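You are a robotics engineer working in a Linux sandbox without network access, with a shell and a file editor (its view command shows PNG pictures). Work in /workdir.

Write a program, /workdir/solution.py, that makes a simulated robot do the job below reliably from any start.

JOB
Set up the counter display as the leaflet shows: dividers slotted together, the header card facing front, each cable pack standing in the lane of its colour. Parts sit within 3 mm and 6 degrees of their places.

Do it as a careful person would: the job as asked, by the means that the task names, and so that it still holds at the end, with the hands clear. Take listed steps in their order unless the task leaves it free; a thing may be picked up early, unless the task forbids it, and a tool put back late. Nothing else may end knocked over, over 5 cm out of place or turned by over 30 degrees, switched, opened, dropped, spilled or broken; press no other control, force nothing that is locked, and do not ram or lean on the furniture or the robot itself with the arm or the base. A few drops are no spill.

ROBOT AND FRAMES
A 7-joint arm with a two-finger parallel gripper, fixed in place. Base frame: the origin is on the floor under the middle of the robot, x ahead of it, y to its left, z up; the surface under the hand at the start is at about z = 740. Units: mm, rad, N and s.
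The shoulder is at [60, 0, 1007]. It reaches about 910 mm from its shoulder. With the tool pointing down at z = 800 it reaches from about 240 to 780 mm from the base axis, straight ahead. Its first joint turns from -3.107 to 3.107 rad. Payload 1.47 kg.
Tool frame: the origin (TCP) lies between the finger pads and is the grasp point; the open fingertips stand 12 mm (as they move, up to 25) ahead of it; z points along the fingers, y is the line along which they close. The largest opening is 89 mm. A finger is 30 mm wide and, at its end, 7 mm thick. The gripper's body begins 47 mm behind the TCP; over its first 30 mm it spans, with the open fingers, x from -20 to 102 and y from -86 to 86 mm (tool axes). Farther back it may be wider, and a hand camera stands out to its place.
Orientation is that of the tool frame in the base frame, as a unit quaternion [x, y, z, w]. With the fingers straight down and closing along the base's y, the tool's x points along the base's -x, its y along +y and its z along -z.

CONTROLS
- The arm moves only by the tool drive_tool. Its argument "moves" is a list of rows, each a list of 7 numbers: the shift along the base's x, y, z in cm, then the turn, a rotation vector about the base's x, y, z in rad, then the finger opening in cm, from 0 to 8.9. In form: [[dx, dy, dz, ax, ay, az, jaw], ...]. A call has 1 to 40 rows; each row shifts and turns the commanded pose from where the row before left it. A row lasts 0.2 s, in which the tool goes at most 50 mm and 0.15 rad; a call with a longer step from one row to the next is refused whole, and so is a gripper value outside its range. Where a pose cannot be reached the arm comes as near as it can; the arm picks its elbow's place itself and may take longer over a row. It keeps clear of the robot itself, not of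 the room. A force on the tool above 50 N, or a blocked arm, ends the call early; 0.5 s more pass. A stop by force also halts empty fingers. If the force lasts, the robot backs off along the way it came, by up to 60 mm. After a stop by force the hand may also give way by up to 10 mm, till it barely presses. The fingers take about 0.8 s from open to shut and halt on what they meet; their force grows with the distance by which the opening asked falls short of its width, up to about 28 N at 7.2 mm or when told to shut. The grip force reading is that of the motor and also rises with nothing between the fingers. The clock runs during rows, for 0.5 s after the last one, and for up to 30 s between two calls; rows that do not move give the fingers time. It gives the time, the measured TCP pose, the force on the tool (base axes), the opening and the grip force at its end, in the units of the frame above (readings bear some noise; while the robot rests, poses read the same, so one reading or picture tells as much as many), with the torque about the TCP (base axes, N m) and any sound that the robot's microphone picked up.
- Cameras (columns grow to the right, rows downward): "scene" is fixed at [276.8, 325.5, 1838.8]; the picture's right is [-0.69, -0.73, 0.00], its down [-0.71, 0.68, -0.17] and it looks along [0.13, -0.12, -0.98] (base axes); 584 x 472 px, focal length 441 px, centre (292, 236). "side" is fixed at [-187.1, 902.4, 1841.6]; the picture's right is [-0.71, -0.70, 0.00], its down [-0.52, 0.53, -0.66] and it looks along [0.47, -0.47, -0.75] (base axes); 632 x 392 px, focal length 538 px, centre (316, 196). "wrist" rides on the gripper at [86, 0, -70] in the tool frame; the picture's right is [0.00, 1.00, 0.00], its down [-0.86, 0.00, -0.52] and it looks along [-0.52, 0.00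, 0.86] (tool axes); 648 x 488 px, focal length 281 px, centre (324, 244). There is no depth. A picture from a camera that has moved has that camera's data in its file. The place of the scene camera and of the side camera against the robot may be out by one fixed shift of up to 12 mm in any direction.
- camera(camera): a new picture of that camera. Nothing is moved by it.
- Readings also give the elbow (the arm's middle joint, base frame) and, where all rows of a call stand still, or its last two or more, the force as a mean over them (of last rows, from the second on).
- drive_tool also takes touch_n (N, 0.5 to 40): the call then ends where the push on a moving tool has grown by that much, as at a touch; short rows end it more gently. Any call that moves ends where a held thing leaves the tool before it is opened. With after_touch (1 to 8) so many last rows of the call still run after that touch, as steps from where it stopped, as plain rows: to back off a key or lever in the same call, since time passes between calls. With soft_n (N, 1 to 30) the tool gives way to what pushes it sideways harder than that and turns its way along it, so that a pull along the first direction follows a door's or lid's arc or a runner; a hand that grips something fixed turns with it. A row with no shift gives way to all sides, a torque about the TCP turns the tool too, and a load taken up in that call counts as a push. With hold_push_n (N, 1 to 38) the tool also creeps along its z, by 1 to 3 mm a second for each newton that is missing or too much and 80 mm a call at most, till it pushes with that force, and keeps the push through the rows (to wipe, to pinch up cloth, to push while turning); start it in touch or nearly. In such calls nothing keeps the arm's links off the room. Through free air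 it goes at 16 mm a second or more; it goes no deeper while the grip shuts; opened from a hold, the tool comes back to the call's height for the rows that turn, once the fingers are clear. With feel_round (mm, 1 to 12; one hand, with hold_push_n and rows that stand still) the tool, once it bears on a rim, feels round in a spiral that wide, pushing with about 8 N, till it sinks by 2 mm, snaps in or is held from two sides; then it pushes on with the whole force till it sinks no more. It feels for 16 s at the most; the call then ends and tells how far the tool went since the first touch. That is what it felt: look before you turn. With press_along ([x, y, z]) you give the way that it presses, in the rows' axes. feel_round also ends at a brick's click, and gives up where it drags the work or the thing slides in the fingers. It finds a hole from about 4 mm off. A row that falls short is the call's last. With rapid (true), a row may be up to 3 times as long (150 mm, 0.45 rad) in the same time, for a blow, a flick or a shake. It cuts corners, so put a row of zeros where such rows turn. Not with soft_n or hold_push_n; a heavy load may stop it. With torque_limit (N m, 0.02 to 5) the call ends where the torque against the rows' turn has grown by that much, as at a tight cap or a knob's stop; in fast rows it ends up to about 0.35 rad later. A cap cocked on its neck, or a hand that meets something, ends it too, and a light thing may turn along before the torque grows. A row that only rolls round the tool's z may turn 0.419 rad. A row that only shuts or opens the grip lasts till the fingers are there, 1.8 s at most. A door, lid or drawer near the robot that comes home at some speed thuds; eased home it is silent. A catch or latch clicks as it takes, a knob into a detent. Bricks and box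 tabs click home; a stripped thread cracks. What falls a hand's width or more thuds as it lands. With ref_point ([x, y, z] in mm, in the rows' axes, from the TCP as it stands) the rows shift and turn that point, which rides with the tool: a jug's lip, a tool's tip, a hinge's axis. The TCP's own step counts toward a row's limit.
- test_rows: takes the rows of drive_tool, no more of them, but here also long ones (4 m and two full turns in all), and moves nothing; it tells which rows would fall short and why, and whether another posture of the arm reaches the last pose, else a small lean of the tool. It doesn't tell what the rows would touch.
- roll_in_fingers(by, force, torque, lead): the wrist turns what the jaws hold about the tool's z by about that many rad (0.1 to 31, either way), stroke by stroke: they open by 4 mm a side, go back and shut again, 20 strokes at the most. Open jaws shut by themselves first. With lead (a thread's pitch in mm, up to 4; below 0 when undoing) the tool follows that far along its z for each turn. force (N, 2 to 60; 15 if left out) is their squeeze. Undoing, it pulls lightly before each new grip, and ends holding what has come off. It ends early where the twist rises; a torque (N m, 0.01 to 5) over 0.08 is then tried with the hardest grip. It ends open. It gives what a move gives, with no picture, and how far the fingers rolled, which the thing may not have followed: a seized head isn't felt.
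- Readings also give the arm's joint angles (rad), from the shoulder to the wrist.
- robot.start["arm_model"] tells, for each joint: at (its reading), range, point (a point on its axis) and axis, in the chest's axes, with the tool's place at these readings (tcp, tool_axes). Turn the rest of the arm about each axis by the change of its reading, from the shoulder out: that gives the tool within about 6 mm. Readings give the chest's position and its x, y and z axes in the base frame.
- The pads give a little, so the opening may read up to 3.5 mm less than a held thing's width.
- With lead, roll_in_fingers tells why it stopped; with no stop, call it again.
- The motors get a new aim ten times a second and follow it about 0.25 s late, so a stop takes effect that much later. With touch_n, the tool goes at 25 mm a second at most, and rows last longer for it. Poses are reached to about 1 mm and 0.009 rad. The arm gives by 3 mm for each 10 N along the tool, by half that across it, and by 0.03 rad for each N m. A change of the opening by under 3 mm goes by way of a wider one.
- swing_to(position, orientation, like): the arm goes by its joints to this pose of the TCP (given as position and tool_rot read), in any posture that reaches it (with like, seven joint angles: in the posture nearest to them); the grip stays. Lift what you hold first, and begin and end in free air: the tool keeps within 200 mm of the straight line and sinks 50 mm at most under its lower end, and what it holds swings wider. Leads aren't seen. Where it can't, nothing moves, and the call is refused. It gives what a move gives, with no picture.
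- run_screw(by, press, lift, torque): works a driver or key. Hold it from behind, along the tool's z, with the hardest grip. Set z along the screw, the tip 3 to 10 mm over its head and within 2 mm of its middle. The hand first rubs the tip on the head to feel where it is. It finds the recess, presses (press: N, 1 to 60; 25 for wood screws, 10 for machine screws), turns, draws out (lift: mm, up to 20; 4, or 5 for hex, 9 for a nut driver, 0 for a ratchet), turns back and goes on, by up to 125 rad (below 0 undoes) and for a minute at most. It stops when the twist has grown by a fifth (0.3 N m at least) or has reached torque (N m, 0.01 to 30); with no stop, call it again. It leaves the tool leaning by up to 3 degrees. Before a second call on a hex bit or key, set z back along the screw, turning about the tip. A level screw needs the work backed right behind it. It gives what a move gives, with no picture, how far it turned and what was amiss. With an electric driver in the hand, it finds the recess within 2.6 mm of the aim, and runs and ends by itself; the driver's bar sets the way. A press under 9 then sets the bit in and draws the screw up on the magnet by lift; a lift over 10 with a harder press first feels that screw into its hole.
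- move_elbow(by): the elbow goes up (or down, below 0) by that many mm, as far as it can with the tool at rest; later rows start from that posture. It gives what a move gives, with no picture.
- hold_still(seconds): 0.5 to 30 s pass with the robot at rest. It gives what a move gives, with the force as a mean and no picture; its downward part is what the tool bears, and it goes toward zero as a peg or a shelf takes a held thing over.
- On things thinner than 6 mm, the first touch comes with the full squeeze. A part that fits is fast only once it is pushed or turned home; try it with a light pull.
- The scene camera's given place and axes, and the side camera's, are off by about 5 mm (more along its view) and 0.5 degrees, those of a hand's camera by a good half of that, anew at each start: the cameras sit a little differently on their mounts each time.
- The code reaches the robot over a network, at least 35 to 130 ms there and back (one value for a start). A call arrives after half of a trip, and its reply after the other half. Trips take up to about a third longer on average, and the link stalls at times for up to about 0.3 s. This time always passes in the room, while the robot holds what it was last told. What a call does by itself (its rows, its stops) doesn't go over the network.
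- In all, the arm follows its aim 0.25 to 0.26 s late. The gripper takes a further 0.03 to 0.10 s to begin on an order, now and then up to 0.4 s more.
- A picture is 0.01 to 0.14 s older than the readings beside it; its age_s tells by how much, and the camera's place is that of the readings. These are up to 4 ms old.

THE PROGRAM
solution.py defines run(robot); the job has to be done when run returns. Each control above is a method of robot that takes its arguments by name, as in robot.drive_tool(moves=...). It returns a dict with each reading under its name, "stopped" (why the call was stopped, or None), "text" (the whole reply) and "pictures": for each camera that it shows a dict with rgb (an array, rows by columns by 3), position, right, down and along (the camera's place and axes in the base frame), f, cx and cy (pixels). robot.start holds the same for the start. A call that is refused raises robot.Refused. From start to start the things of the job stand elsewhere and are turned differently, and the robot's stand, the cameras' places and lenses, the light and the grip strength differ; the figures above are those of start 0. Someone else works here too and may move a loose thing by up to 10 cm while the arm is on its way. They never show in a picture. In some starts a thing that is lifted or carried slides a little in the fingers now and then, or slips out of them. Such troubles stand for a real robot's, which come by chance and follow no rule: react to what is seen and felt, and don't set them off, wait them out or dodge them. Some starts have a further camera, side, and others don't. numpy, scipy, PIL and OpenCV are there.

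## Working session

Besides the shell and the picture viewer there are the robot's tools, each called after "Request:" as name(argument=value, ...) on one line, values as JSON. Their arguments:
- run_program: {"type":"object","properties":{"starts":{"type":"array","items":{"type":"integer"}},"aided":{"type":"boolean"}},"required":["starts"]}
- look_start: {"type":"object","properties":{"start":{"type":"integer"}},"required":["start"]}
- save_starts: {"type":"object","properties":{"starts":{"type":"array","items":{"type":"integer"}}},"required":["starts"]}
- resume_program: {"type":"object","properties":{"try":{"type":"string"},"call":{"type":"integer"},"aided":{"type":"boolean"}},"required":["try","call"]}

Start 0 reads:
clock: 0.0
position: [436.2, 75.5, 1017.2]
tool_rot: [0.0, 1.0, 0.0, 0.0]
contact_force: [-0.5, -0.2, -0.2]
wrist_torque: [0.01, 0.0, 0.01]
grip_width: 88.9
grip_force: 0.0
joint angles: [1.515, -0.74, -1.0, 2.176, -0.609, 1.449, -2.398]
elbow: [96.2, -181.3, 1244.1]
chest position: [0.1, 0.0, 1007.0]
chest axes: [[1.0, 0.0004, 0.0], [-0.0004, 1.0, 0.0], [0.0, 0.0, 1.0]]
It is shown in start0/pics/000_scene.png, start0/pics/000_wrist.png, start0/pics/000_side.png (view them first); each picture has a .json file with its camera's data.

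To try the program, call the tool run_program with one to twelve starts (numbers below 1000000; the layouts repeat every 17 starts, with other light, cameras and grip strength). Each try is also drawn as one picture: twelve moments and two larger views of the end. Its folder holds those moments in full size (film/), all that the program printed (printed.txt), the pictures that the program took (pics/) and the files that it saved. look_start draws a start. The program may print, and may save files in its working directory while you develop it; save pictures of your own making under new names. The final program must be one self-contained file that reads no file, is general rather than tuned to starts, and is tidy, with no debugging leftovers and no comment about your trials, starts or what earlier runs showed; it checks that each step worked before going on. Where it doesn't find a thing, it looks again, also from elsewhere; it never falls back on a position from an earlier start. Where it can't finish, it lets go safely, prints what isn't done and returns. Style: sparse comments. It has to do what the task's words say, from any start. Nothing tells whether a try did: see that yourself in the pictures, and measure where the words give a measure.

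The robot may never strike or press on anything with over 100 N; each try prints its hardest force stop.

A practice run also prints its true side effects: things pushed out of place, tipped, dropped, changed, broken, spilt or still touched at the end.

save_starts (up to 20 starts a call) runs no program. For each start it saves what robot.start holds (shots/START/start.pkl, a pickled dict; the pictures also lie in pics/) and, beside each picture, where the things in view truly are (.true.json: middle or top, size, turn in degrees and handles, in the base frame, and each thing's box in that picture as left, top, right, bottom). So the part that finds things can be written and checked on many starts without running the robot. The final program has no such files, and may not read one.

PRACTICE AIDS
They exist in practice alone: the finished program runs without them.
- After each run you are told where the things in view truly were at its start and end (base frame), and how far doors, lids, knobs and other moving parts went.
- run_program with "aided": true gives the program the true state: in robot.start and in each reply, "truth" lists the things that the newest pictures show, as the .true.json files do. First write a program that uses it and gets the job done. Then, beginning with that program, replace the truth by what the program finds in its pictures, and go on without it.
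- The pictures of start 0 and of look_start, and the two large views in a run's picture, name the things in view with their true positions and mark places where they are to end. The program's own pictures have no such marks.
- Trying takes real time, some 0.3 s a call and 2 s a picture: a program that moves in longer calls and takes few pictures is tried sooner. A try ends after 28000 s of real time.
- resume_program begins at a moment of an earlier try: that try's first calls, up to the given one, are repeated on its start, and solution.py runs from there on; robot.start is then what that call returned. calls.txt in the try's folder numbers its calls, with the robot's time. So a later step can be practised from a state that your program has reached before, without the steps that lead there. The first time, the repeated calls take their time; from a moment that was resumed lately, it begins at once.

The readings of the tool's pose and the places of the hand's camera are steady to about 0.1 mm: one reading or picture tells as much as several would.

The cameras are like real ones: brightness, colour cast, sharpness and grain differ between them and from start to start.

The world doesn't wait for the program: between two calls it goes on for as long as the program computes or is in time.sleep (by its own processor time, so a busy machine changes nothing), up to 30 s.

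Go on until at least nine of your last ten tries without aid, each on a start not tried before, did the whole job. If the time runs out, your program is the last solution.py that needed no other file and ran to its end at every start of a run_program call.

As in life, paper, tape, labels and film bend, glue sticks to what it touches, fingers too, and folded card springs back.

```bash
cd /workdir; ls -laR . | head -50; cat start0/pics/*.json; nproc; python3 -V
```

```text
.:
total 16
drwxr-xr-x  4 agent agent 4096 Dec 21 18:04 .
drwxr-xr-x 22 root  root  4096 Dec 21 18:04 ..
drwxr-xr-x  2 agent agent 4096 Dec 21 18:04 pics
drwxr-xr-x  3 agent agent 4096 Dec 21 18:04 start0

./pics:
total 8
drwxr-xr-x 2 agent agent 4096 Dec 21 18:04 .
drwxr-xr-x 4 agent agent 4096 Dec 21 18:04 ..

./start0:
total 12
drwxr-xr-x 3 agent agent 4096 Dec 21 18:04 .
drwxr-xr-x 4 agent agent 4096 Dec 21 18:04 ..
drwxr-xr-x 2 agent agent 4096 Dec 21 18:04 pics

./start0/pics:
total 1224
drwxr-xr-x 2 agent agent   4096 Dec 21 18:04 .
drwxr-xr-x 3 agent agent   4096 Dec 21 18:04 ..
-rw-r--r-- 1 agent agent    196 Jan  1  1970 000_scene.json
-rw-r--r-- 1 agent agent 399160 Jan  1  1970 000_scene.png
-rw-r--r-- 1 agent agent    198 Jan  1  1970 000_side.json
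-rw-r--r-- 1 agent agent 416929 Jan  1  1970 000_side.png
-rw-r--r-- 1 agent agent    191 Jan  1  1970 000_wrist.json
-rw-r--r-- 1 agent agent 413100 Jan  1  1970 000_wrist.png
{"position": [276.8, 325.5, 1838.8], "right": [-0.688, -0.7257, 0.0], "down": [-0.7148, 0.6776, -0.1729], "along": [0.1254, -0.1189, -0.9849], "f": 441.1, "cx": 292.0, "cy": 236.0, "age_s": 0.034}{"position": [-187.1, 902.4, 1841.6], "right": [-0.7126, -0.7016, 0.0], "down": [-0.5249, 0.5331, -0.6636], "along": [0.4655, -0.4728, -0.7481], "f": 538.5, "cx": 316.0, "cy": 196.0, "age_s": 0.049}{"position": [351.4, 74.3, 1087.1], "right": [-0.0002, 1.0, -0.0014], "down": [0.8554, 0.0009, 0.518], "along": [0.518, -0.001, -0.8554], "f": 280.7, "cx": 324.0, "cy": 244.0, "age_s": 0.022}2
Python 3.13.15
```

View /workdir/start0/pics/000_scene.png

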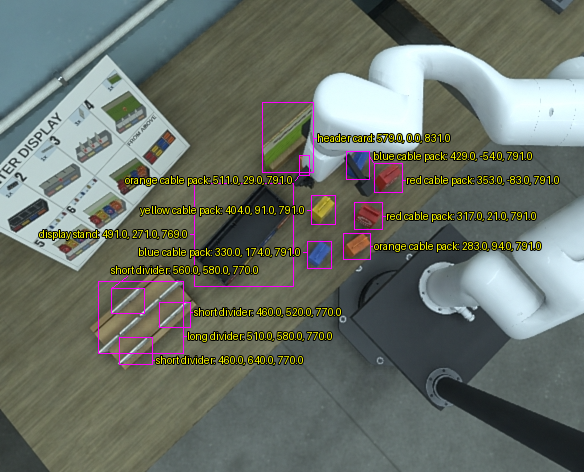

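View /workdir/start0/pics/000_wrist.png

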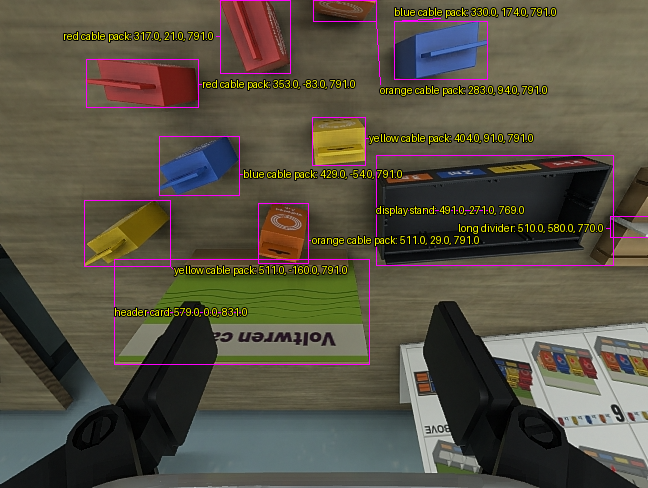

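View /workdir/start0/pics/000_side.png

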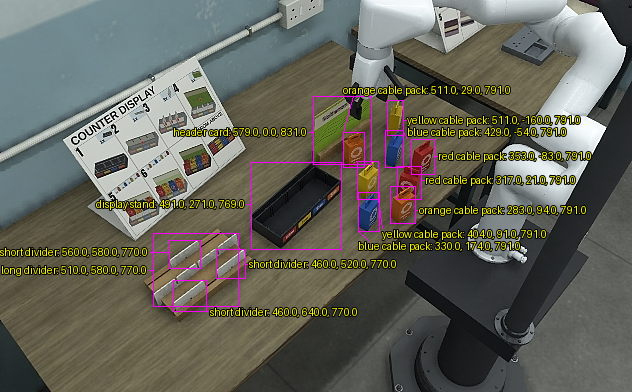

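Request:
save_starts(starts=[0,1,2,3,4,5,6,7,8,9,10,11,12,13,14,15,16])

```text
shots/0: start.pkl, pics/000_scene.true.json, pics/000_wrist.true.json, pics/000_side.true.json
shots/1: start.pkl, pics/000_scene.true.json, pics/000_wrist.true.json, pics/000_side.true.json
shots/2: start.pkl, pics/000_scene.true.json, pics/000_wrist.true.json, pics/000_side.true.json
shots/3: start.pkl, pics/000_scene.true.json, pics/000_wrist.true.json, pics/000_side.true.json
shots/4: start.pkl, pics/000_scene.true.json, pics/000_wrist.true.json, pics/000_side.true.json
shots/5: start.pkl, pics/000_scene.true.json, pics/000_wrist.true.json, pics/000_side.true.json
shots/6: start.pkl, pics/000_scene.true.json, pics/000_wrist.true.json, pics/000_side.true.json
shots/7: start.pkl, pics/000_scene.true.json, pics/000_wrist.true.json, pics/000_side.true.json
shots/8: start.pkl, pics/000_scene.true.json, pics/000_wrist.true.json, pics/000_side.true.json
shots/9: start.pkl, pics/000_scene.true.json, pics/000_wrist.true.json, pics/000_side.true.json
shots/10: start.pkl, pics/000_scene.true.json, pics/000_wrist.true.json, pics/000_side.true.json
shots/11: start.pkl, pics/000_scene.true.json, pics/000_wrist.true.json, pics/000_side.true.json
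shots/12: start.pkl, pics/000_scene.true.json, pics/000_wrist.true.json, pics/000_side.true.json
shots/13: start.pkl, pics/000_scene.true.json, pics/000_wrist.true.json, pics/000_side.true.json
shots/14: start.pkl, pics/000_scene.true.json, pics/000_wrist.true.json, pics/000_side.true.json
shots/15: start.pkl, pics/000_scene.true.json, pics/000_wrist.true.json, pics/000_side.true.json
shots/16: start.pkl, pics/000_scene.true.json, pics/000_wrist.true.json, pics/000_side.true.json
```

```bash
cd /workdir; ls -R shots | head -40; cat shots/0/pics/*true.json
```

```text
shots:
0
1
10
11
12
13
14
15
16
2
3
4
5
6
7
8
9

shots/0:
pics
start.pkl

shots/0/pics:
000_scene.json
000_scene.png
000_scene.true.json
000_side.json
000_side.png
000_side.true.json
000_wrist.json
000_wrist.png
000_wrist.true.json

shots/1:
pics
start.pkl

shots/1/pics:
000_scene.json
{"time_s": 0.0, "things": [{"name": "display stand", "centre": [491.0, 271.0, 769.0], "size": [248.0, 100.0, 58.0], "yaw": -85.0, "tilt": 0, "foot_top_z": [740.0, 798.0], "box": [194, 183, 293, 286]}, {"name": "long divider", "centre": [510.0, 580.0, 770.0], "size": [239.0, 3.0, 52.0], "yaw": -90.0, "tilt": 0, "foot_top_z": [744.0, 796.0], "box": [98, 281, 183, 353]}, {"name": "short divider", "centre": [460.0, 640.0, 770.0], "size": [83.0, 3.0, 52.0], "yaw": -90.0, "tilt": 0, "foot_top_z": [744.0, 796.0], "box": [119, 337, 152, 364]}, {"name": "short divider", "centre": [460.0, 520.0, 770.0], "size": [83.0, 3.0, 52.0], "yaw": -90.0, "tilt": 0, "foot_top_z": [744.0, 796.0], "box": [159, 302, 190, 327]}, {"name": "short divider", "centre": [560.0, 580.0, 770.0], "size": [83.0, 3.0, 52.0], "yaw": -90.0, "tilt": 0, "foot_top_z": [744.0, 796.0], "box": [111, 288, 144, 313]}, {"name": "header card", "centre": [579.0, 0.0, 831.0],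 "size": [239.0, 3.0, 175.0], "yaw": -90.0, "tilt": 1, "foot_top_z": [744.0, 919.0], "box": [262, 102, 313, 172]}, {"name": "red cable pack", "centre": [317.0, 21.0, 791.0], "size": [48.0, 30.0, 102.0], "yaw": -164.0, "tilt": 0, "foot_top_z": [740.0, 842.0], "box": [354, 202, 382, 229]}, {"name": "red cable pack", "centre": [353.0, -83.0, 791.0], "size": [48.0, 30.0, 102.0], "yaw": -96.0, "tilt": 0, "foot_top_z": [740.0, 842.0], "box": [374, 163, 402, 192]}, {"name": "yellow cable pack", "centre": [404.0, 91.0, 791.0], "size": [48.0, 30.0, 102.0], "yaw": -85.0, "tilt": 0, "foot_top_z": [740.0, 842.0], "box": [311, 195, 335, 224]}, {"name": "yellow cable pack", "centre": [511.0, -160.0, 791.0], "size": [48.0, 30.0, 102.0], "yaw": -63.0, "tilt": 0, "foot_top_z": [740.0, 842.0]}, {"name": "blue cable pack", "centre": [429.0, -54.0, 791.0], "size": [48.0, 30.0, 102.0], "yaw": -71.0, "tilt": 0, "foot_top_z": [740.0, 842.0], "box": [346, 151, 369, 179]}, {"name": "blue cable pack", "centre": [330.0, 174.0, 791.0], "size": [48.0, 30.0, 102.0], "yaw": -80.0, "tilt": 0, "foot_top_z": [740.0, 842.0], "box": [307, 241, 331, 268]}, {"name": "orange cable pack", "centre": [511.0, 29.0, 791.0], "size": [48.0, 30.0, 102.0], "yaw": -105.0, "tilt": 0, "foot_top_z": [740.0, 842.0], "box": [299, 155, 309, 175]}, {"name": "orange cable pack", "centre": [283.0, 94.0, 791.0], "size": [48.0, 30.0, 102.0], "yaw": -98.0, "tilt": 0, "foot_top_z": [740.0, 842.0], "box": [343, 233, 370, 259]}]}{"time_s": 0.0, "things": [{"name": "display stand", "centre": [491.0, 271.0, 769.0], "size": [248.0, 100.0, 58.0], "yaw": -85.0, "tilt": 0, "foot_top_z": [740.0, 798.0], "box": [251, 162, 341, 249]}, {"name": "long divider", "centre": [510.0, 580.0, 770.0], "size": [239.0, 3.0, 52.0], "yaw": -90.0, "tilt": 0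, "foot_top_z": [744.0, 796.0], "box": [153, 233, 238, 306]}, {"name": "short divider", "centre": [460.0, 640.0, 770.0], "size": [83.0, 3.0, 52.0], "yaw": -90.0, "tilt": 0, "foot_top_z": [744.0, 796.0], "box": [173, 280, 206, 311]}, {"name": "short divider", "centre": [460.0, 520.0, 770.0], "size": [83.0, 3.0, 52.0], "yaw": -90.0, "tilt": 0, "foot_top_z": [744.0, 796.0], "box": [216, 249, 245, 278]}, {"name": "short divider", "centre": [560.0, 580.0, 770.0], "size": [83.0, 3.0, 52.0], "yaw": -90.0, "tilt": 0, "foot_top_z": [744.0, 796.0], "box": [169, 240, 200, 268]}, {"name": "header card", "centre": [579.0, 0.0, 831.0], "size": [239.0, 3.0, 175.0], "yaw": -90.0, "tilt": 1, "foot_top_z": [744.0, 919.0], "box": [313, 96, 371, 164]}, {"name": "red cable pack", "centre": [317.0, 21.0, 791.0], "size": [48.0, 30.0, 102.0], "yaw": -164.0, "tilt": 0, "foot_top_z": [740.0, 842.0], "box": [397, 166, 421, 199]}, {"name": "red cable pack", "centre": [353.0, -83.0, 791.0], "size": [48.0, 30.0, 102.0], "yaw": -96.0, "tilt": 0, "foot_top_z": [740.0, 842.0], "box": [411, 139, 434, 174]}, {"name": "yellow cable pack", "centre": [404.0, 91.0, 791.0], "size": [48.0, 30.0, 102.0], "yaw": -85.0, "tilt": 0, "foot_top_z": [740.0, 842.0], "box": [357, 161, 378, 199]}, {"name": "yellow cable pack", "centre": [511.0, -160.0, 791.0], "size": [48.0, 30.0, 102.0], "yaw": -63.0, "tilt": 0, "foot_top_z": [740.0, 842.0], "box": [387, 100, 403, 135]}, {"name": "blue cable pack", "centre": [429.0, -54.0, 791.0], "size": [48.0, 30.0, 102.0], "yaw": -71.0, "tilt": 0, "foot_top_z": [740.0, 842.0], "box": [385, 130, 403, 167]}, {"name": "blue cable pack", "centre": [330.0, 174.0, 791.0], "size": [48.0, 30.0, 102.0], "yaw": -80.0, "tilt": 0, "foot_top_z": [740.0, 842.0], "box": [358, 192, 379, 231]}, {"name":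 "orange cable pack", "centre": [511.0, 29.0, 791.0], "size": [48.0, 30.0, 102.0], "yaw": -105.0, "tilt": 0, "foot_top_z": [740.0, 842.0], "box": [343, 132, 364, 167]}, {"name": "orange cable pack", "centre": [283.0, 94.0, 791.0], "size": [48.0, 30.0, 102.0], "yaw": -98.0, "tilt": 0, "foot_top_z": [740.0, 842.0], "box": [390, 186, 415, 223]}]}{"time_s": 0.0, "things": [{"name": "display stand", "centre": [491.0, 271.0, 769.0], "size": [248.0, 100.0, 58.0], "yaw": -85.0, "tilt": 0, "foot_top_z": [740.0, 798.0], "box": [376, 155, 613, 265]}, {"name": "long divider", "centre": [510.0, 580.0, 770.0], "size": [239.0, 3.0, 52.0], "yaw": -90.0, "tilt": 0, "foot_top_z": [744.0, 796.0], "box": [610, 216, 648, 237]}, {"name": "short divider", "centre": [460.0, 640.0, 770.0], "size": [83.0, 3.0, 52.0], "yaw": -90.0, "tilt": 0, "foot_top_z": [744.0, 796.0]}, {"name": "short divider", "centre": [460.0, 520.0, 770.0], "size": [83.0, 3.0, 52.0], "yaw": -90.0, "tilt": 0, "foot_top_z": [744.0, 796.0]}, {"name": "short divider", "centre": [560.0, 580.0, 770.0], "size": [83.0, 3.0, 52.0], "yaw": -90.0, "tilt": 0, "foot_top_z": [744.0, 796.0]}, {"name": "header card", "centre": [579.0, 0.0, 831.0], "size": [239.0, 3.0, 175.0], "yaw": -90.0, "tilt": 1, "foot_top_z": [744.0, 919.0], "box": [114, 259, 369, 364]}, {"name": "red cable pack", "centre": [317.0, 21.0, 791.0], "size": [48.0, 30.0, 102.0], "yaw": -164.0, "tilt": 0, "foot_top_z": [740.0, 842.0], "box": [220, 0, 290, 73]}, {"name": "red cable pack", "centre": [353.0, -83.0, 791.0], "size": [48.0, 30.0, 102.0], "yaw": -96.0, "tilt": 0, "foot_top_z": [740.0, 842.0], "box": [86, 59, 198, 107]}, {"name": "yellow cable pack", "centre": [404.0, 91.0, 791.0], "size": [48.0, 30.0, 102.0], "yaw": -85.0, "tilt": 0, "foot_top_z": [740.0, 842.0],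 "box": [312, 117, 365, 165]}, {"name": "yellow cable pack", "centre": [511.0, -160.0, 791.0], "size": [48.0, 30.0, 102.0], "yaw": -63.0, "tilt": 0, "foot_top_z": [740.0, 842.0], "box": [84, 200, 170, 266]}, {"name": "blue cable pack", "centre": [429.0, -54.0, 791.0], "size": [48.0, 30.0, 102.0], "yaw": -71.0, "tilt": 0, "foot_top_z": [740.0, 842.0], "box": [159, 136, 239, 195]}, {"name": "blue cable pack", "centre": [330.0, 174.0, 791.0], "size": [48.0, 30.0, 102.0], "yaw": -80.0, "tilt": 0, "foot_top_z": [740.0, 842.0], "box": [394, 21, 487, 79]}, {"name": "orange cable pack", "centre": [511.0, 29.0, 791.0], "size": [48.0, 30.0, 102.0], "yaw": -105.0, "tilt": 0, "foot_top_z": [740.0, 842.0], "box": [258, 203, 308, 263]}, {"name": "orange cable pack", "centre": [283.0, 94.0, 791.0], "size": [48.0, 30.0, 102.0], "yaw": -98.0, "tilt": 0, "foot_top_z": [740.0, 842.0], "box": [313, 0, 376, 21]}]}
```

```bash
cd /workdir; cat > /tmp/a.py <<'E'
import json,pickle
for s in range(17):
    t=json.load(open(f'shots/{s}/pics/000_scene.true.json'))['things']
    p=pickle.load(open(f'shots/{s}/start.pkl','rb'))
    print(s,p['position'],list(p['pictures']),p['chest position'] if 'chest position' in p else '', [(k,v['rgb'].shape,v['f']) for k,v in p['pictures'].items()])
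    for o in t: print('   ',o['name'],o['centre'],o['size'],o['yaw'],o['tilt'],o['foot_top_z'])
p=pickle.load(open(f'shots/0/start.pkl','rb'))
for k,v in p.items():
    if k!='pictures': print(k,v)
E
python3 /tmp/a.py > /tmp/a.txt; grep -v 'cable pack' /tmp/a.txt
```

```text
0 [436.2, 75.5, 1017.2] ['scene', 'wrist', 'side'] [0.1, 0.0, 1007.0] [('scene', (472, 584, 3), 441.1), ('wrist', (488, 648, 3), 280.7), ('side', (392, 632, 3), 538.5)]
    display stand [491.0, 271.0, 769.0] [248.0, 100.0, 58.0] -85.0 0 [740.0, 798.0]
    long divider [510.0, 580.0, 770.0] [239.0, 3.0, 52.0] -90.0 0 [744.0, 796.0]
    short divider [460.0, 640.0, 770.0] [83.0, 3.0, 52.0] -90.0 0 [744.0, 796.0]
    short divider [460.0, 520.0, 770.0] [83.0, 3.0, 52.0] -90.0 0 [744.0, 796.0]
    short divider [560.0, 580.0, 770.0] [83.0, 3.0, 52.0] -90.0 0 [744.0, 796.0]
    header card [579.0, 0.0, 831.0] [239.0, 3.0, 175.0] -90.0 1 [744.0, 919.0]
1 [405.4, 223.3, 1048.1] ['scene', 'wrist', 'side'] [0.0, 0.1, 1007.1] [('scene', (472, 584, 3), 455.2), ('wrist', (488, 648, 3), 280.7), ('side', (392, 632, 3), 484.8)]
    display stand [416.0, 181.0, 769.0] [248.0, 100.0, 58.0] -112.0 0 [740.0, 798.0]
    long divider [510.0, 480.0, 770.0] [239.0, 3.0, 52.0] -90.0 0 [744.0, 796.0]
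    short divider [460.0, 540.0, 770.0] [83.0, 3.0, 52.0] -90.0 0 [744.0, 796.0]
    short divider [460.0, 420.0, 770.0] [83.0, 3.0, 52.0] -90.0 0 [744.0, 796.0]
    short divider [560.0, 480.0, 770.0] [83.0, 3.0, 52.0] -90.0 0 [744.0, 796.0]
    header card [579.0, -100.0, 831.0] [239.0, 3.0, 175.0] -90.0 1 [744.0, 919.0]
2 [439.7, 303.0, 1003.5] ['scene', 'wrist', 'side'] [-0.1, 0.1, 1006.8] [('scene', (472, 584, 3), 514.5), ('wrist', (488, 648, 3), 280.7), ('side', (392, 632, 3), 392.3)]
    display stand [444.0, 258.0, 769.0] [248.0, 100.0, 58.0] -97.0 0 [740.0, 798.0]
    long divider [510.0, 530.0, 770.0] [239.0, 3.0, 52.0] -90.0 0 [744.0, 796.0]
    short divider [460.0, 590.0, 770.0] [83.0, 3.0, 52.0] -90.0 0 [744.0, 796.0]
    short divider [460.0, 470.0, 770.0] [83.0, 3.0, 52.0] -90.0 0 [744.0, 796.0]
    short divider [560.0, 530.0, 770.0] [83.0, 3.0, 52.0] -90.0 0 [744.0, 796.0]
    header card [579.0, -50.0, 831.0] [239.0, 3.0, 175.0] -90.0 1 [744.0, 919.0]
    leaflet [839.0, 374.0, 873.0] [420.0, 193.0, 265.0] -96.0 0 [740.0, 1005.0]
3 [80.2, 351.4, 1044.9] ['scene', 'wrist', 'side'] [0.1, -0.1, 1007.2] [('scene', (472, 584, 3), 471.4), ('wrist', (488, 648, 3), 280.7), ('side', (392, 632, 3), 407.9)]
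    display stand [220.0, 467.0, 769.0] [248.0, 100.0, 58.0] -47.0 0 [740.0, 798.0]
    long divider [57.0, 735.0, 770.0] [239.0, 3.0, 52.0] -45.0 0 [744.0, 796.0]
    short divider [-21.0, 742.0, 770.0] [83.0, 3.0, 52.0] -45.0 0 [744.0, 796.0]
    short divider [64.0, 658.0, 770.0] [83.0, 3.0, 52.0] -45.0 0 [744.0, 796.0]
    short divider [92.0, 771.0, 770.0] [83.0, 3.0, 52.0] -45.0 0 [744.0, 796.0]
    header card [515.0, 374.0, 831.0] [239.0, 3.0, 175.0] -45.0 1 [744.0, 919.0]
4 [388.0, 252.0, 1075.1] ['scene', 'wrist', 'side'] [-0.1, -0.0, 1006.8] [('scene', (472, 584, 3), 441.4), ('wrist', (488, 648, 3), 280.7), ('side', (392, 632, 3), 538.5)]
    display stand [308.0, 522.0, 769.0] [248.0, 100.0, 58.0] -151.0 0 [740.0, 798.0]
    long divider [127.0, 735.0, 770.0] [239.0, 3.0, 52.0] -45.0 0 [744.0, 796.0]
    short divider [50.0, 742.0, 770.0] [83.0, 3.0, 52.0] -45.0 0 [744.0, 796.0]
    short divider [134.0, 658.0, 770.0] [83.0, 3.0, 52.0] -45.0 0 [744.0, 796.0]
    short divider [163.0, 771.0, 770.0] [83.0, 3.0, 52.0] -45.0 0 [744.0, 796.0]
    header card [586.0, 374.0, 831.0] [239.0, 3.0, 175.0] -45.0 1 [744.0, 919.0]
5 [404.5, 103.6, 1058.0] ['scene', 'wrist', 'side'] [0.0, -0.1, 1006.9] [('scene', (472, 584, 3), 467.3), ('wrist', (488, 648, 3), 280.7), ('side', (392, 632, 3), 538.5)]
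    display stand [343.0, 486.0, 769.0] [248.0, 100.0, 58.0] 58.0 0 [740.0, 798.0]
    long divider [127.0, 735.0, 770.0] [239.0, 3.0, 52.0] -45.0 0 [744.0, 796.0]
    short divider [50.0, 742.0, 770.0] [83.0, 3.0, 52.0] -45.0 0 [744.0, 796.0]
    short divider [134.0, 658.0, 770.0] [83.0, 3.0, 52.0] -45.0 0 [744.0, 796.0]
    short divider [163.0, 771.0, 770.0] [83.0, 3.0, 52.0] -45.0 0 [744.0, 796.0]
    header card [586.0, 374.0, 831.0] [239.0, 3.0, 175.0] -45.0 1 [744.0, 919.0]
6 [-12.4, 370.2, 996.8] ['scene', 'wrist', 'side'] [0.1, 0.1, 1007.0] [('scene', (472, 584, 3), 486.0), ('wrist', (488, 648, 3), 280.7), ('side', (392, 632, 3), 393.9)]
    display stand [314.0, 501.0, 769.0] [248.0, 100.0, 58.0] -27.0 0 [740.0, 798.0]
    long divider [163.0, 771.0, 770.0] [239.0, 3.0, 52.0] -45.0 0 [744.0, 796.0]
    short divider [85.0, 778.0, 770.0] [83.0, 3.0, 52.0] -45.0 0 [744.0, 796.0]
    short divider [170.0, 693.0, 770.0] [83.0, 3.0, 52.0] -45.0 0 [744.0, 796.0]
    short divider [198.0, 806.0, 770.0] [83.0, 3.0, 52.0] -45.0 0 [744.0, 796.0]
    header card [622.0, 409.0, 831.0] [239.0, 3.0, 175.0] -45.0 1 [744.0, 919.0]
7 [455.4, 83.1, 1000.1] ['scene', 'wrist', 'side'] [-0.1, -0.2, 1006.8] [('scene', (472, 584, 3), 494.4), ('wrist', (488, 648, 3), 280.7), ('side', (392, 632, 3), 481.3)]
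    display stand [452.0, 158.0, 769.0] [248.0, 100.0, 58.0] -65.0 0 [740.0, 798.0]
    long divider [510.0, 430.0, 770.0] [239.0, 3.0, 52.0] -90.0 0 [744.0, 796.0]
    short divider [460.0, 490.0, 770.0] [83.0, 3.0, 52.0] -90.0 0 [744.0, 796.0]
    short divider [460.0, 370.0, 770.0] [83.0, 3.0, 52.0] -90.0 0 [744.0, 796.0]
    short divider [560.0, 430.0, 770.0] [83.0, 3.0, 52.0] -90.0 0 [744.0, 796.0]
    header card [579.0, -150.0, 831.0] [239.0, 3.0, 175.0] -90.0 1 [744.0, 919.0]
    leaflet [799.0, 280.0, 873.0] [420.0, 193.0, 265.0] -76.0 0 [740.0, 1005.0]
8 [460.2, -49.4, 1024.7] ['scene', 'wrist', 'side'] [-0.0, 0.0, 1006.9] [('scene', (472, 584, 3), 595.9), ('wrist', (488, 648, 3), 280.7), ('side', (392, 632, 3), 538.5)]
    display stand [412.0, 135.0, 769.0] [248.0, 100.0, 58.0] 168.0 0 [740.0, 798.0]
    long divider [510.0, 430.0, 770.0] [239.0, 3.0, 52.0] -90.0 0 [744.0, 796.0]
    short divider [460.0, 490.0, 770.0] [83.0, 3.0, 52.0] -90.0 0 [744.0, 796.0]
    short divider [460.0, 370.0, 770.0] [83.0, 3.0, 52.0] -90.0 0 [744.0, 796.0]
    short divider [560.0, 430.0, 770.0] [83.0, 3.0, 52.0] -90.0 0 [744.0, 796.0]
    header card [579.0, -150.0, 831.0] [239.0, 3.0, 175.0] -90.0 1 [744.0, 919.0]
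9 [416.2, 144.1, 995.2] ['scene', 'wrist', 'side'] [-0.0, 0.1, 1007.1] [('scene', (472, 584, 3), 496.0), ('wrist', (488, 648, 3), 280.7), ('side', (392, 632, 3), 435.3)]
    display stand [503.0, 93.0, 769.0] [248.0, 100.0, 58.0] -46.0 0 [740.0, 798.0]
    long divider [510.0, 380.0, 770.0] [239.0, 3.0, 52.0] -90.0 0 [744.0, 796.0]
    short divider [460.0, 440.0, 770.0] [83.0, 3.0, 52.0] -90.0 0 [744.0, 796.0]
    short divider [460.0, 320.0, 770.0] [83.0, 3.0, 52.0] -90.0 0 [744.0, 796.0]
    short divider [560.0, 380.0, 770.0] [83.0, 3.0, 52.0] -90.0 0 [744.0, 796.0]
    header card [579.0, -200.0, 831.0] [239.0, 3.0, 175.0] -90.0 1 [744.0, 919.0]
    leaflet [810.0, 217.0, 873.0] [420.0, 193.0, 265.0] -71.0 0 [740.0, 1005.0]
10 [460.0, -50.3, 1047.5] ['scene', 'wrist', 'side'] [0.2, 0.0, 1007.1] [('scene', (472, 584, 3), 450.3), ('wrist', (488, 648, 3), 280.7), ('side', (392, 632, 3), 377.7)]
    display stand [310.0, 370.0, 769.0] [248.0, 100.0, 58.0] -145.0 0 [740.0, 798.0]
    long divider [127.0, 665.0, 770.0] [239.0, 3.0, 52.0] -45.0 0 [744.0, 796.0]
    short divider [50.0, 672.0, 770.0] [83.0, 3.0, 52.0] -45.0 0 [744.0, 796.0]
    short divider [134.0, 587.0, 770.0] [83.0, 3.0, 52.0] -45.0 0 [744.0, 796.0]
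    short divider [163.0, 700.0, 770.0] [83.0, 3.0, 52.0] -45.0 0 [744.0, 796.0]
    header card [586.0, 303.0, 831.0] [239.0, 3.0, 175.0] -45.0 1 [744.0, 919.0]
11 [200.7, 348.3, 1067.2] ['scene', 'wrist', 'side'] [0.2, -0.1, 1007.1] [('scene', (472, 584, 3), 501.1), ('wrist', (488, 648, 3), 280.7), ('side', (392, 632, 3), 405.5)]
    display stand [542.0, 288.0, 769.0] [248.0, 100.0, 58.0] -118.0 0 [740.0, 798.0]
    long divider [610.0, 580.0, 770.0] [239.0, 3.0, 52.0] -90.0 0 [744.0, 796.0]
    short divider [560.0, 640.0, 770.0] [83.0, 3.0, 52.0] -90.0 0 [744.0, 796.0]
    short divider [560.0, 520.0, 770.0] [83.0, 3.0, 52.0] -90.0 0 [744.0, 796.0]
    short divider [660.0, 580.0, 770.0] [83.0, 3.0, 52.0] -90.0 0 [744.0, 796.0]
    header card [679.0, 0.0, 831.0] [239.0, 3.0, 175.0] -90.0 1 [744.0, 919.0]
12 [461.5, 36.5, 1051.7] ['scene', 'wrist', 'side'] [-0.0, -0.0, 1006.7] [('scene', (472, 584, 3), 476.4), ('wrist', (488, 648, 3), 280.7), ('side', (392, 632, 3), 536.0)]
    display stand [219.0, 534.0, 769.0] [248.0, 100.0, 58.0] -143.0 0 [740.0, 798.0]
    long divider [127.0, 735.0, 770.0] [239.0, 3.0, 52.0] -45.0 0 [744.0, 796.0]
    short divider [50.0, 742.0, 770.0] [83.0, 3.0, 52.0] -45.0 0 [744.0, 796.0]
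    short divider [134.0, 658.0, 770.0] [83.0, 3.0, 52.0] -45.0 0 [744.0, 796.0]
    short divider [163.0, 771.0, 770.0] [83.0, 3.0, 52.0] -45.0 0 [744.0, 796.0]
    header card [586.0, 374.0, 831.0] [239.0, 3.0, 175.0] -45.0 1 [744.0, 919.0]
13 [454.7, -280.0, 1018.1] ['scene', 'wrist', 'side'] [0.0, -0.2, 1007.0] [('scene', (472, 584, 3), 347.7), ('wrist', (488, 648, 3), 280.7), ('side', (392, 632, 3), 538.5)]
    display stand [432.0, 202.0, 769.0] [248.0, 100.0, 58.0] 68.0 0 [740.0, 798.0]
    long divider [510.0, 480.0, 770.0] [239.0, 3.0, 52.0] -90.0 0 [744.0, 796.0]
    short divider [460.0, 540.0, 770.0] [83.0, 3.0, 52.0] -90.0 0 [744.0, 796.0]
    short divider [460.0, 420.0, 770.0] [83.0, 3.0, 52.0] -90.0 0 [744.0, 796.0]
    short divider [560.0, 480.0, 770.0] [83.0, 3.0, 52.0] -90.0 0 [744.0, 796.0]
    header card [579.0, -100.0, 831.0] [239.0, 3.0, 175.0] -90.0 1 [744.0, 919.0]
14 [276.2, 298.1, 1014.2] ['scene', 'wrist', 'side'] [0.1, -0.2, 1007.0] [('scene', (472, 584, 3), 374.8), ('wrist', (488, 648, 3), 280.7), ('side', (392, 632, 3), 416.7)]
    display stand [485.0, 250.0, 769.0] [248.0, 100.0, 58.0] -86.0 0 [740.0, 798.0]
    long divider [510.0, 530.0, 770.0] [239.0, 3.0, 52.0] -90.0 0 [744.0, 796.0]
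    short divider [460.0, 590.0, 770.0] [83.0, 3.0, 52.0] -90.0 0 [744.0, 796.0]
    short divider [460.0, 470.0, 770.0] [83.0, 3.0, 52.0] -90.0 0 [744.0, 796.0]
    short divider [560.0, 530.0, 770.0] [83.0, 3.0, 52.0] -90.0 0 [744.0, 796.0]
    header card [579.0, -50.0, 831.0] [239.0, 3.0, 175.0] -90.0 1 [744.0, 919.0]
15 [346.4, 137.2, 1029.6] ['scene', 'wrist', 'side'] [0.1, -0.1, 1007.1] [('scene', (472, 584, 3), 535.5), ('wrist', (488, 648, 3), 280.7), ('side', (392, 632, 3), 523.5)]
    display stand [275.0, 475.0, 769.0] [248.0, 100.0, 58.0] -75.0 0 [740.0, 798.0]
    long divider [127.0, 735.0, 770.0] [239.0, 3.0, 52.0] -45.0 0 [744.0, 796.0]
    short divider [50.0, 742.0, 770.0] [83.0, 3.0, 52.0] -45.0 0 [744.0, 796.0]
    short divider [134.0, 658.0, 770.0] [83.0, 3.0, 52.0] -45.0 0 [744.0, 796.0]
    short divider [163.0, 771.0, 770.0] [83.0, 3.0, 52.0] -45.0 0 [744.0, 796.0]
    header card [586.0, 374.0, 831.0] [239.0, 3.0, 175.0] -45.0 1 [744.0, 919.0]
16 [225.5, 296.0, 1083.0] ['scene', 'wrist', 'side'] [0.0, 0.1, 1007.0] [('scene', (472, 584, 3), 494.3), ('wrist', (488, 648, 3), 280.7), ('side', (392, 632, 3), 538.5)]
    display stand [321.0, 513.0, 769.0] [248.0, 100.0, 58.0] -56.0 0 [740.0, 798.0]
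    long divider [127.0, 735.0, 770.0] [239.0, 3.0, 52.0] -45.0 0 [744.0, 796.0]
    short divider [50.0, 742.0, 770.0] [83.0, 3.0, 52.0] -45.0 0 [744.0, 796.0]
    short divider [134.0, 658.0, 770.0] [83.0, 3.0, 52.0] -45.0 0 [744.0, 796.0]
    short divider [163.0, 771.0, 770.0] [83.0, 3.0, 52.0] -45.0 0 [744.0, 796.0]
    header card [586.0, 374.0, 831.0] [239.0, 3.0, 175.0] -45.0 1 [744.0, 919.0]
stopped None
text clock: 0.0
position: [436.2, 75.5, 1017.2]
tool_rot: [0.0, 1.0, 0.0, 0.0]
contact_force: [-0.5, -0.2, -0.2]
wrist_torque: [0.01, 0.0, 0.01]
grip_width: 88.9
grip_force: 0.0
joint angles: [1.515, -0.74, -1.0, 2.176, -0.609, 1.449, -2.398]
elbow: [96.2, -181.3, 1244.1]
chest position: [0.1, 0.0, 1007.0]
chest axes: [[1.0, 0.0004, 0.0], [-0.0004, 1.0, 0.0], [0.0, 0.0, 1.0]]
clock 0.0
position [436.2, 75.5, 1017.2]
tool_rot [0.0, 1.0, 0.0, 0.0]
contact_force [-0.5, -0.2, -0.2]
wrist_torque [0.01, 0.0, 0.01]
grip_width 88.9
grip_force 0.0
joint angles [1.515, -0.74, -1.0, 2.176, -0.609, 1.449, -2.398]
elbow [96.2, -181.3, 1244.1]
chest position [0.1, 0.0, 1007.0]
chest axes [[1.0, 0.0004, 0.0], [-0.0004, 1.0, 0.0], [0.0, 0.0, 1.0]]
arm_model {'at': [1.5146, -0.73985, -1.00042, 2.17695, -0.6086, 1.44897, -2.39843], 'range': [[-3.05433, 3.05433], [-2.02458, 2.05949], [-3.05433, 3.05433], [-0.05236, 3.15905], [-3.05433, 3.05433], [-1.65806, 3.10669], [-3.05433, 3.05433]], 'point': [[60.0, 0.0, 0.0], [60.0, 0.0, 0.0], [48.9, -197.2, 216.4], [94.2, -178.8, 235.5], [380.1, 23.9, 257.0], [380.1, 23.9, 257.0], [436.1, 75.4, 160.0]], 'axis': [[0.0, 0.0, 1.0], [-0.9984, 0.0561, 0.0], [-0.0378, -0.6732, 0.7385], [-0.5042, 0.6509, 0.5675], [0.7306, 0.6719, -0.1215], [-0.6769, 0.7361, 0.0], [0.0001, 0.0, -1.0]], 'slides': [False, False, False, False, False, False, False], 'tcp':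 [436.1, 75.4, 10.2], 'tool_axes': [[-1.0, -0.0005, -0.0001], [-0.0004, 1.0, 0.0], [0.0001, 0.0, -1.0]]}
```

```bash
cd /workdir; cat > /tmp/m.py <<'E'
from PIL import Image
import sys
ims=[Image.open(f'shots/{s}/pics/000_scene.png').convert('RGB') for s in range(1,17)]
for k in range(2):
    W=Image.new('RGB',(640*3,480*3))
    for i,im in enumerate(ims[k*9:k*9+9]):
        W.paste(im,((i%3)*640,(i//3)*480))
    W.save(f'/tmp/m{k}.png')
E
python3 /tmp/m.py
```

```text
(no output)
```

View /tmp/m0.png

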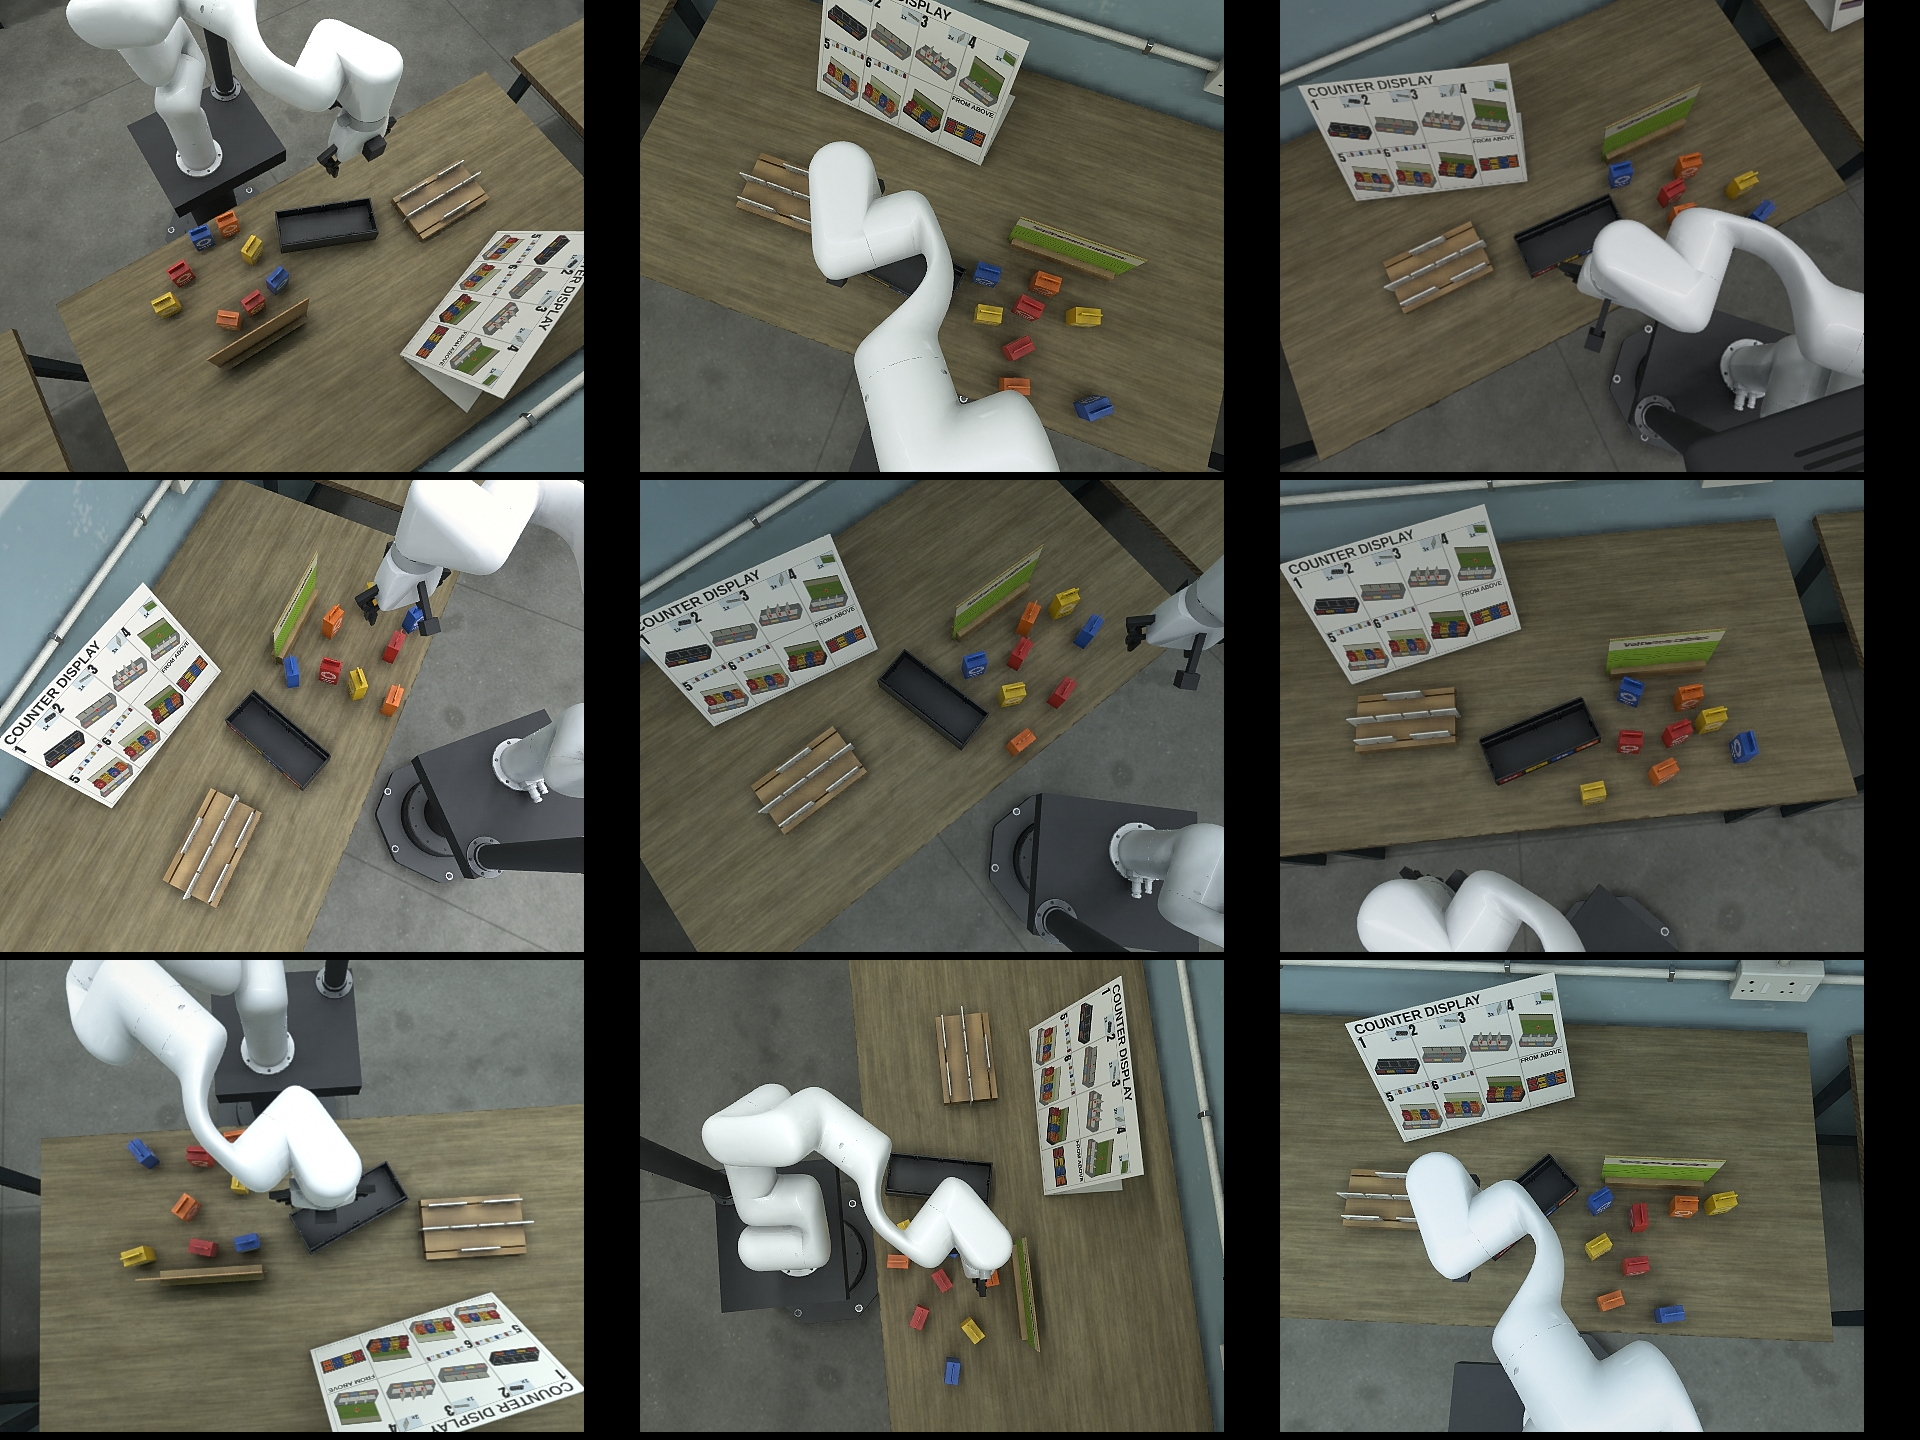

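View /tmp/m1.png

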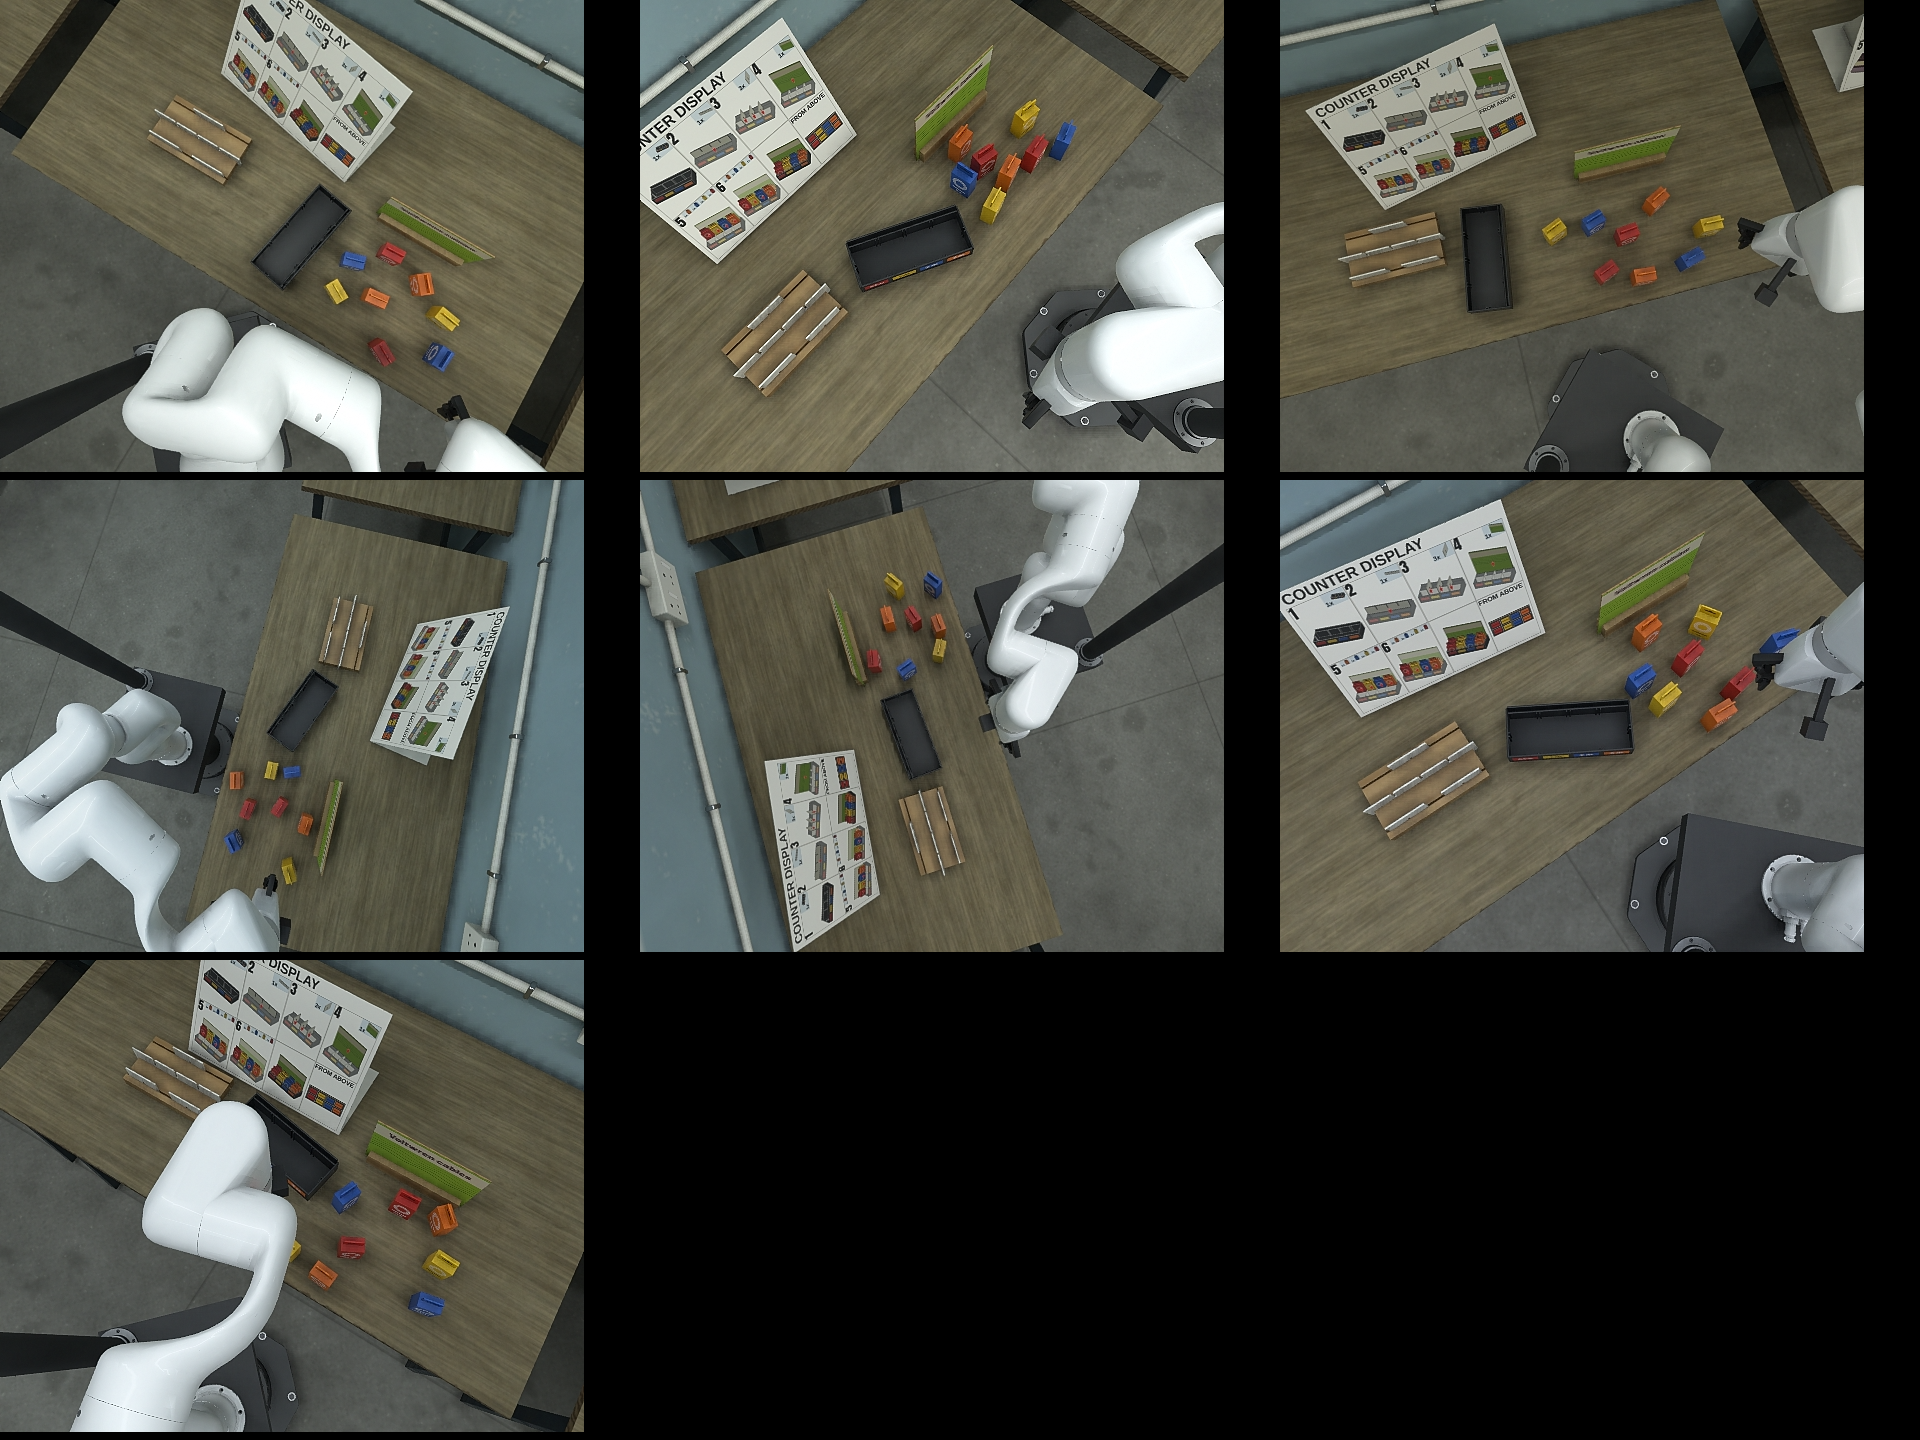

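Request:
look_start(start=9)

```text
clock: 0.0
position: [416.2, 144.1, 995.2]
tool_rot: [0.0, 1.0, 0.0, 0.0]
contact_force: [0.0, 0.6, 0.2]
wrist_torque: [0.01, 0.05, 0.01]
grip_width: 88.7
grip_force: 0.1
joint angles: [1.225, -0.424, -0.731, 2.262, -0.298, 1.22, -2.498]
elbow: [64.9, -91.7, 1290.9]
chest position: [-0.0, 0.1, 1007.1]
chest axes: [[1.0, 0.0004, 0.0], [-0.0004, 1.0, 0.0], [0.0, 0.0, 1.0]]
pictures: runs/002_start9/pics/000_scene.png, runs/002_start9/pics/000_wrist.png, runs/002_start9/pics/000_side.png
```

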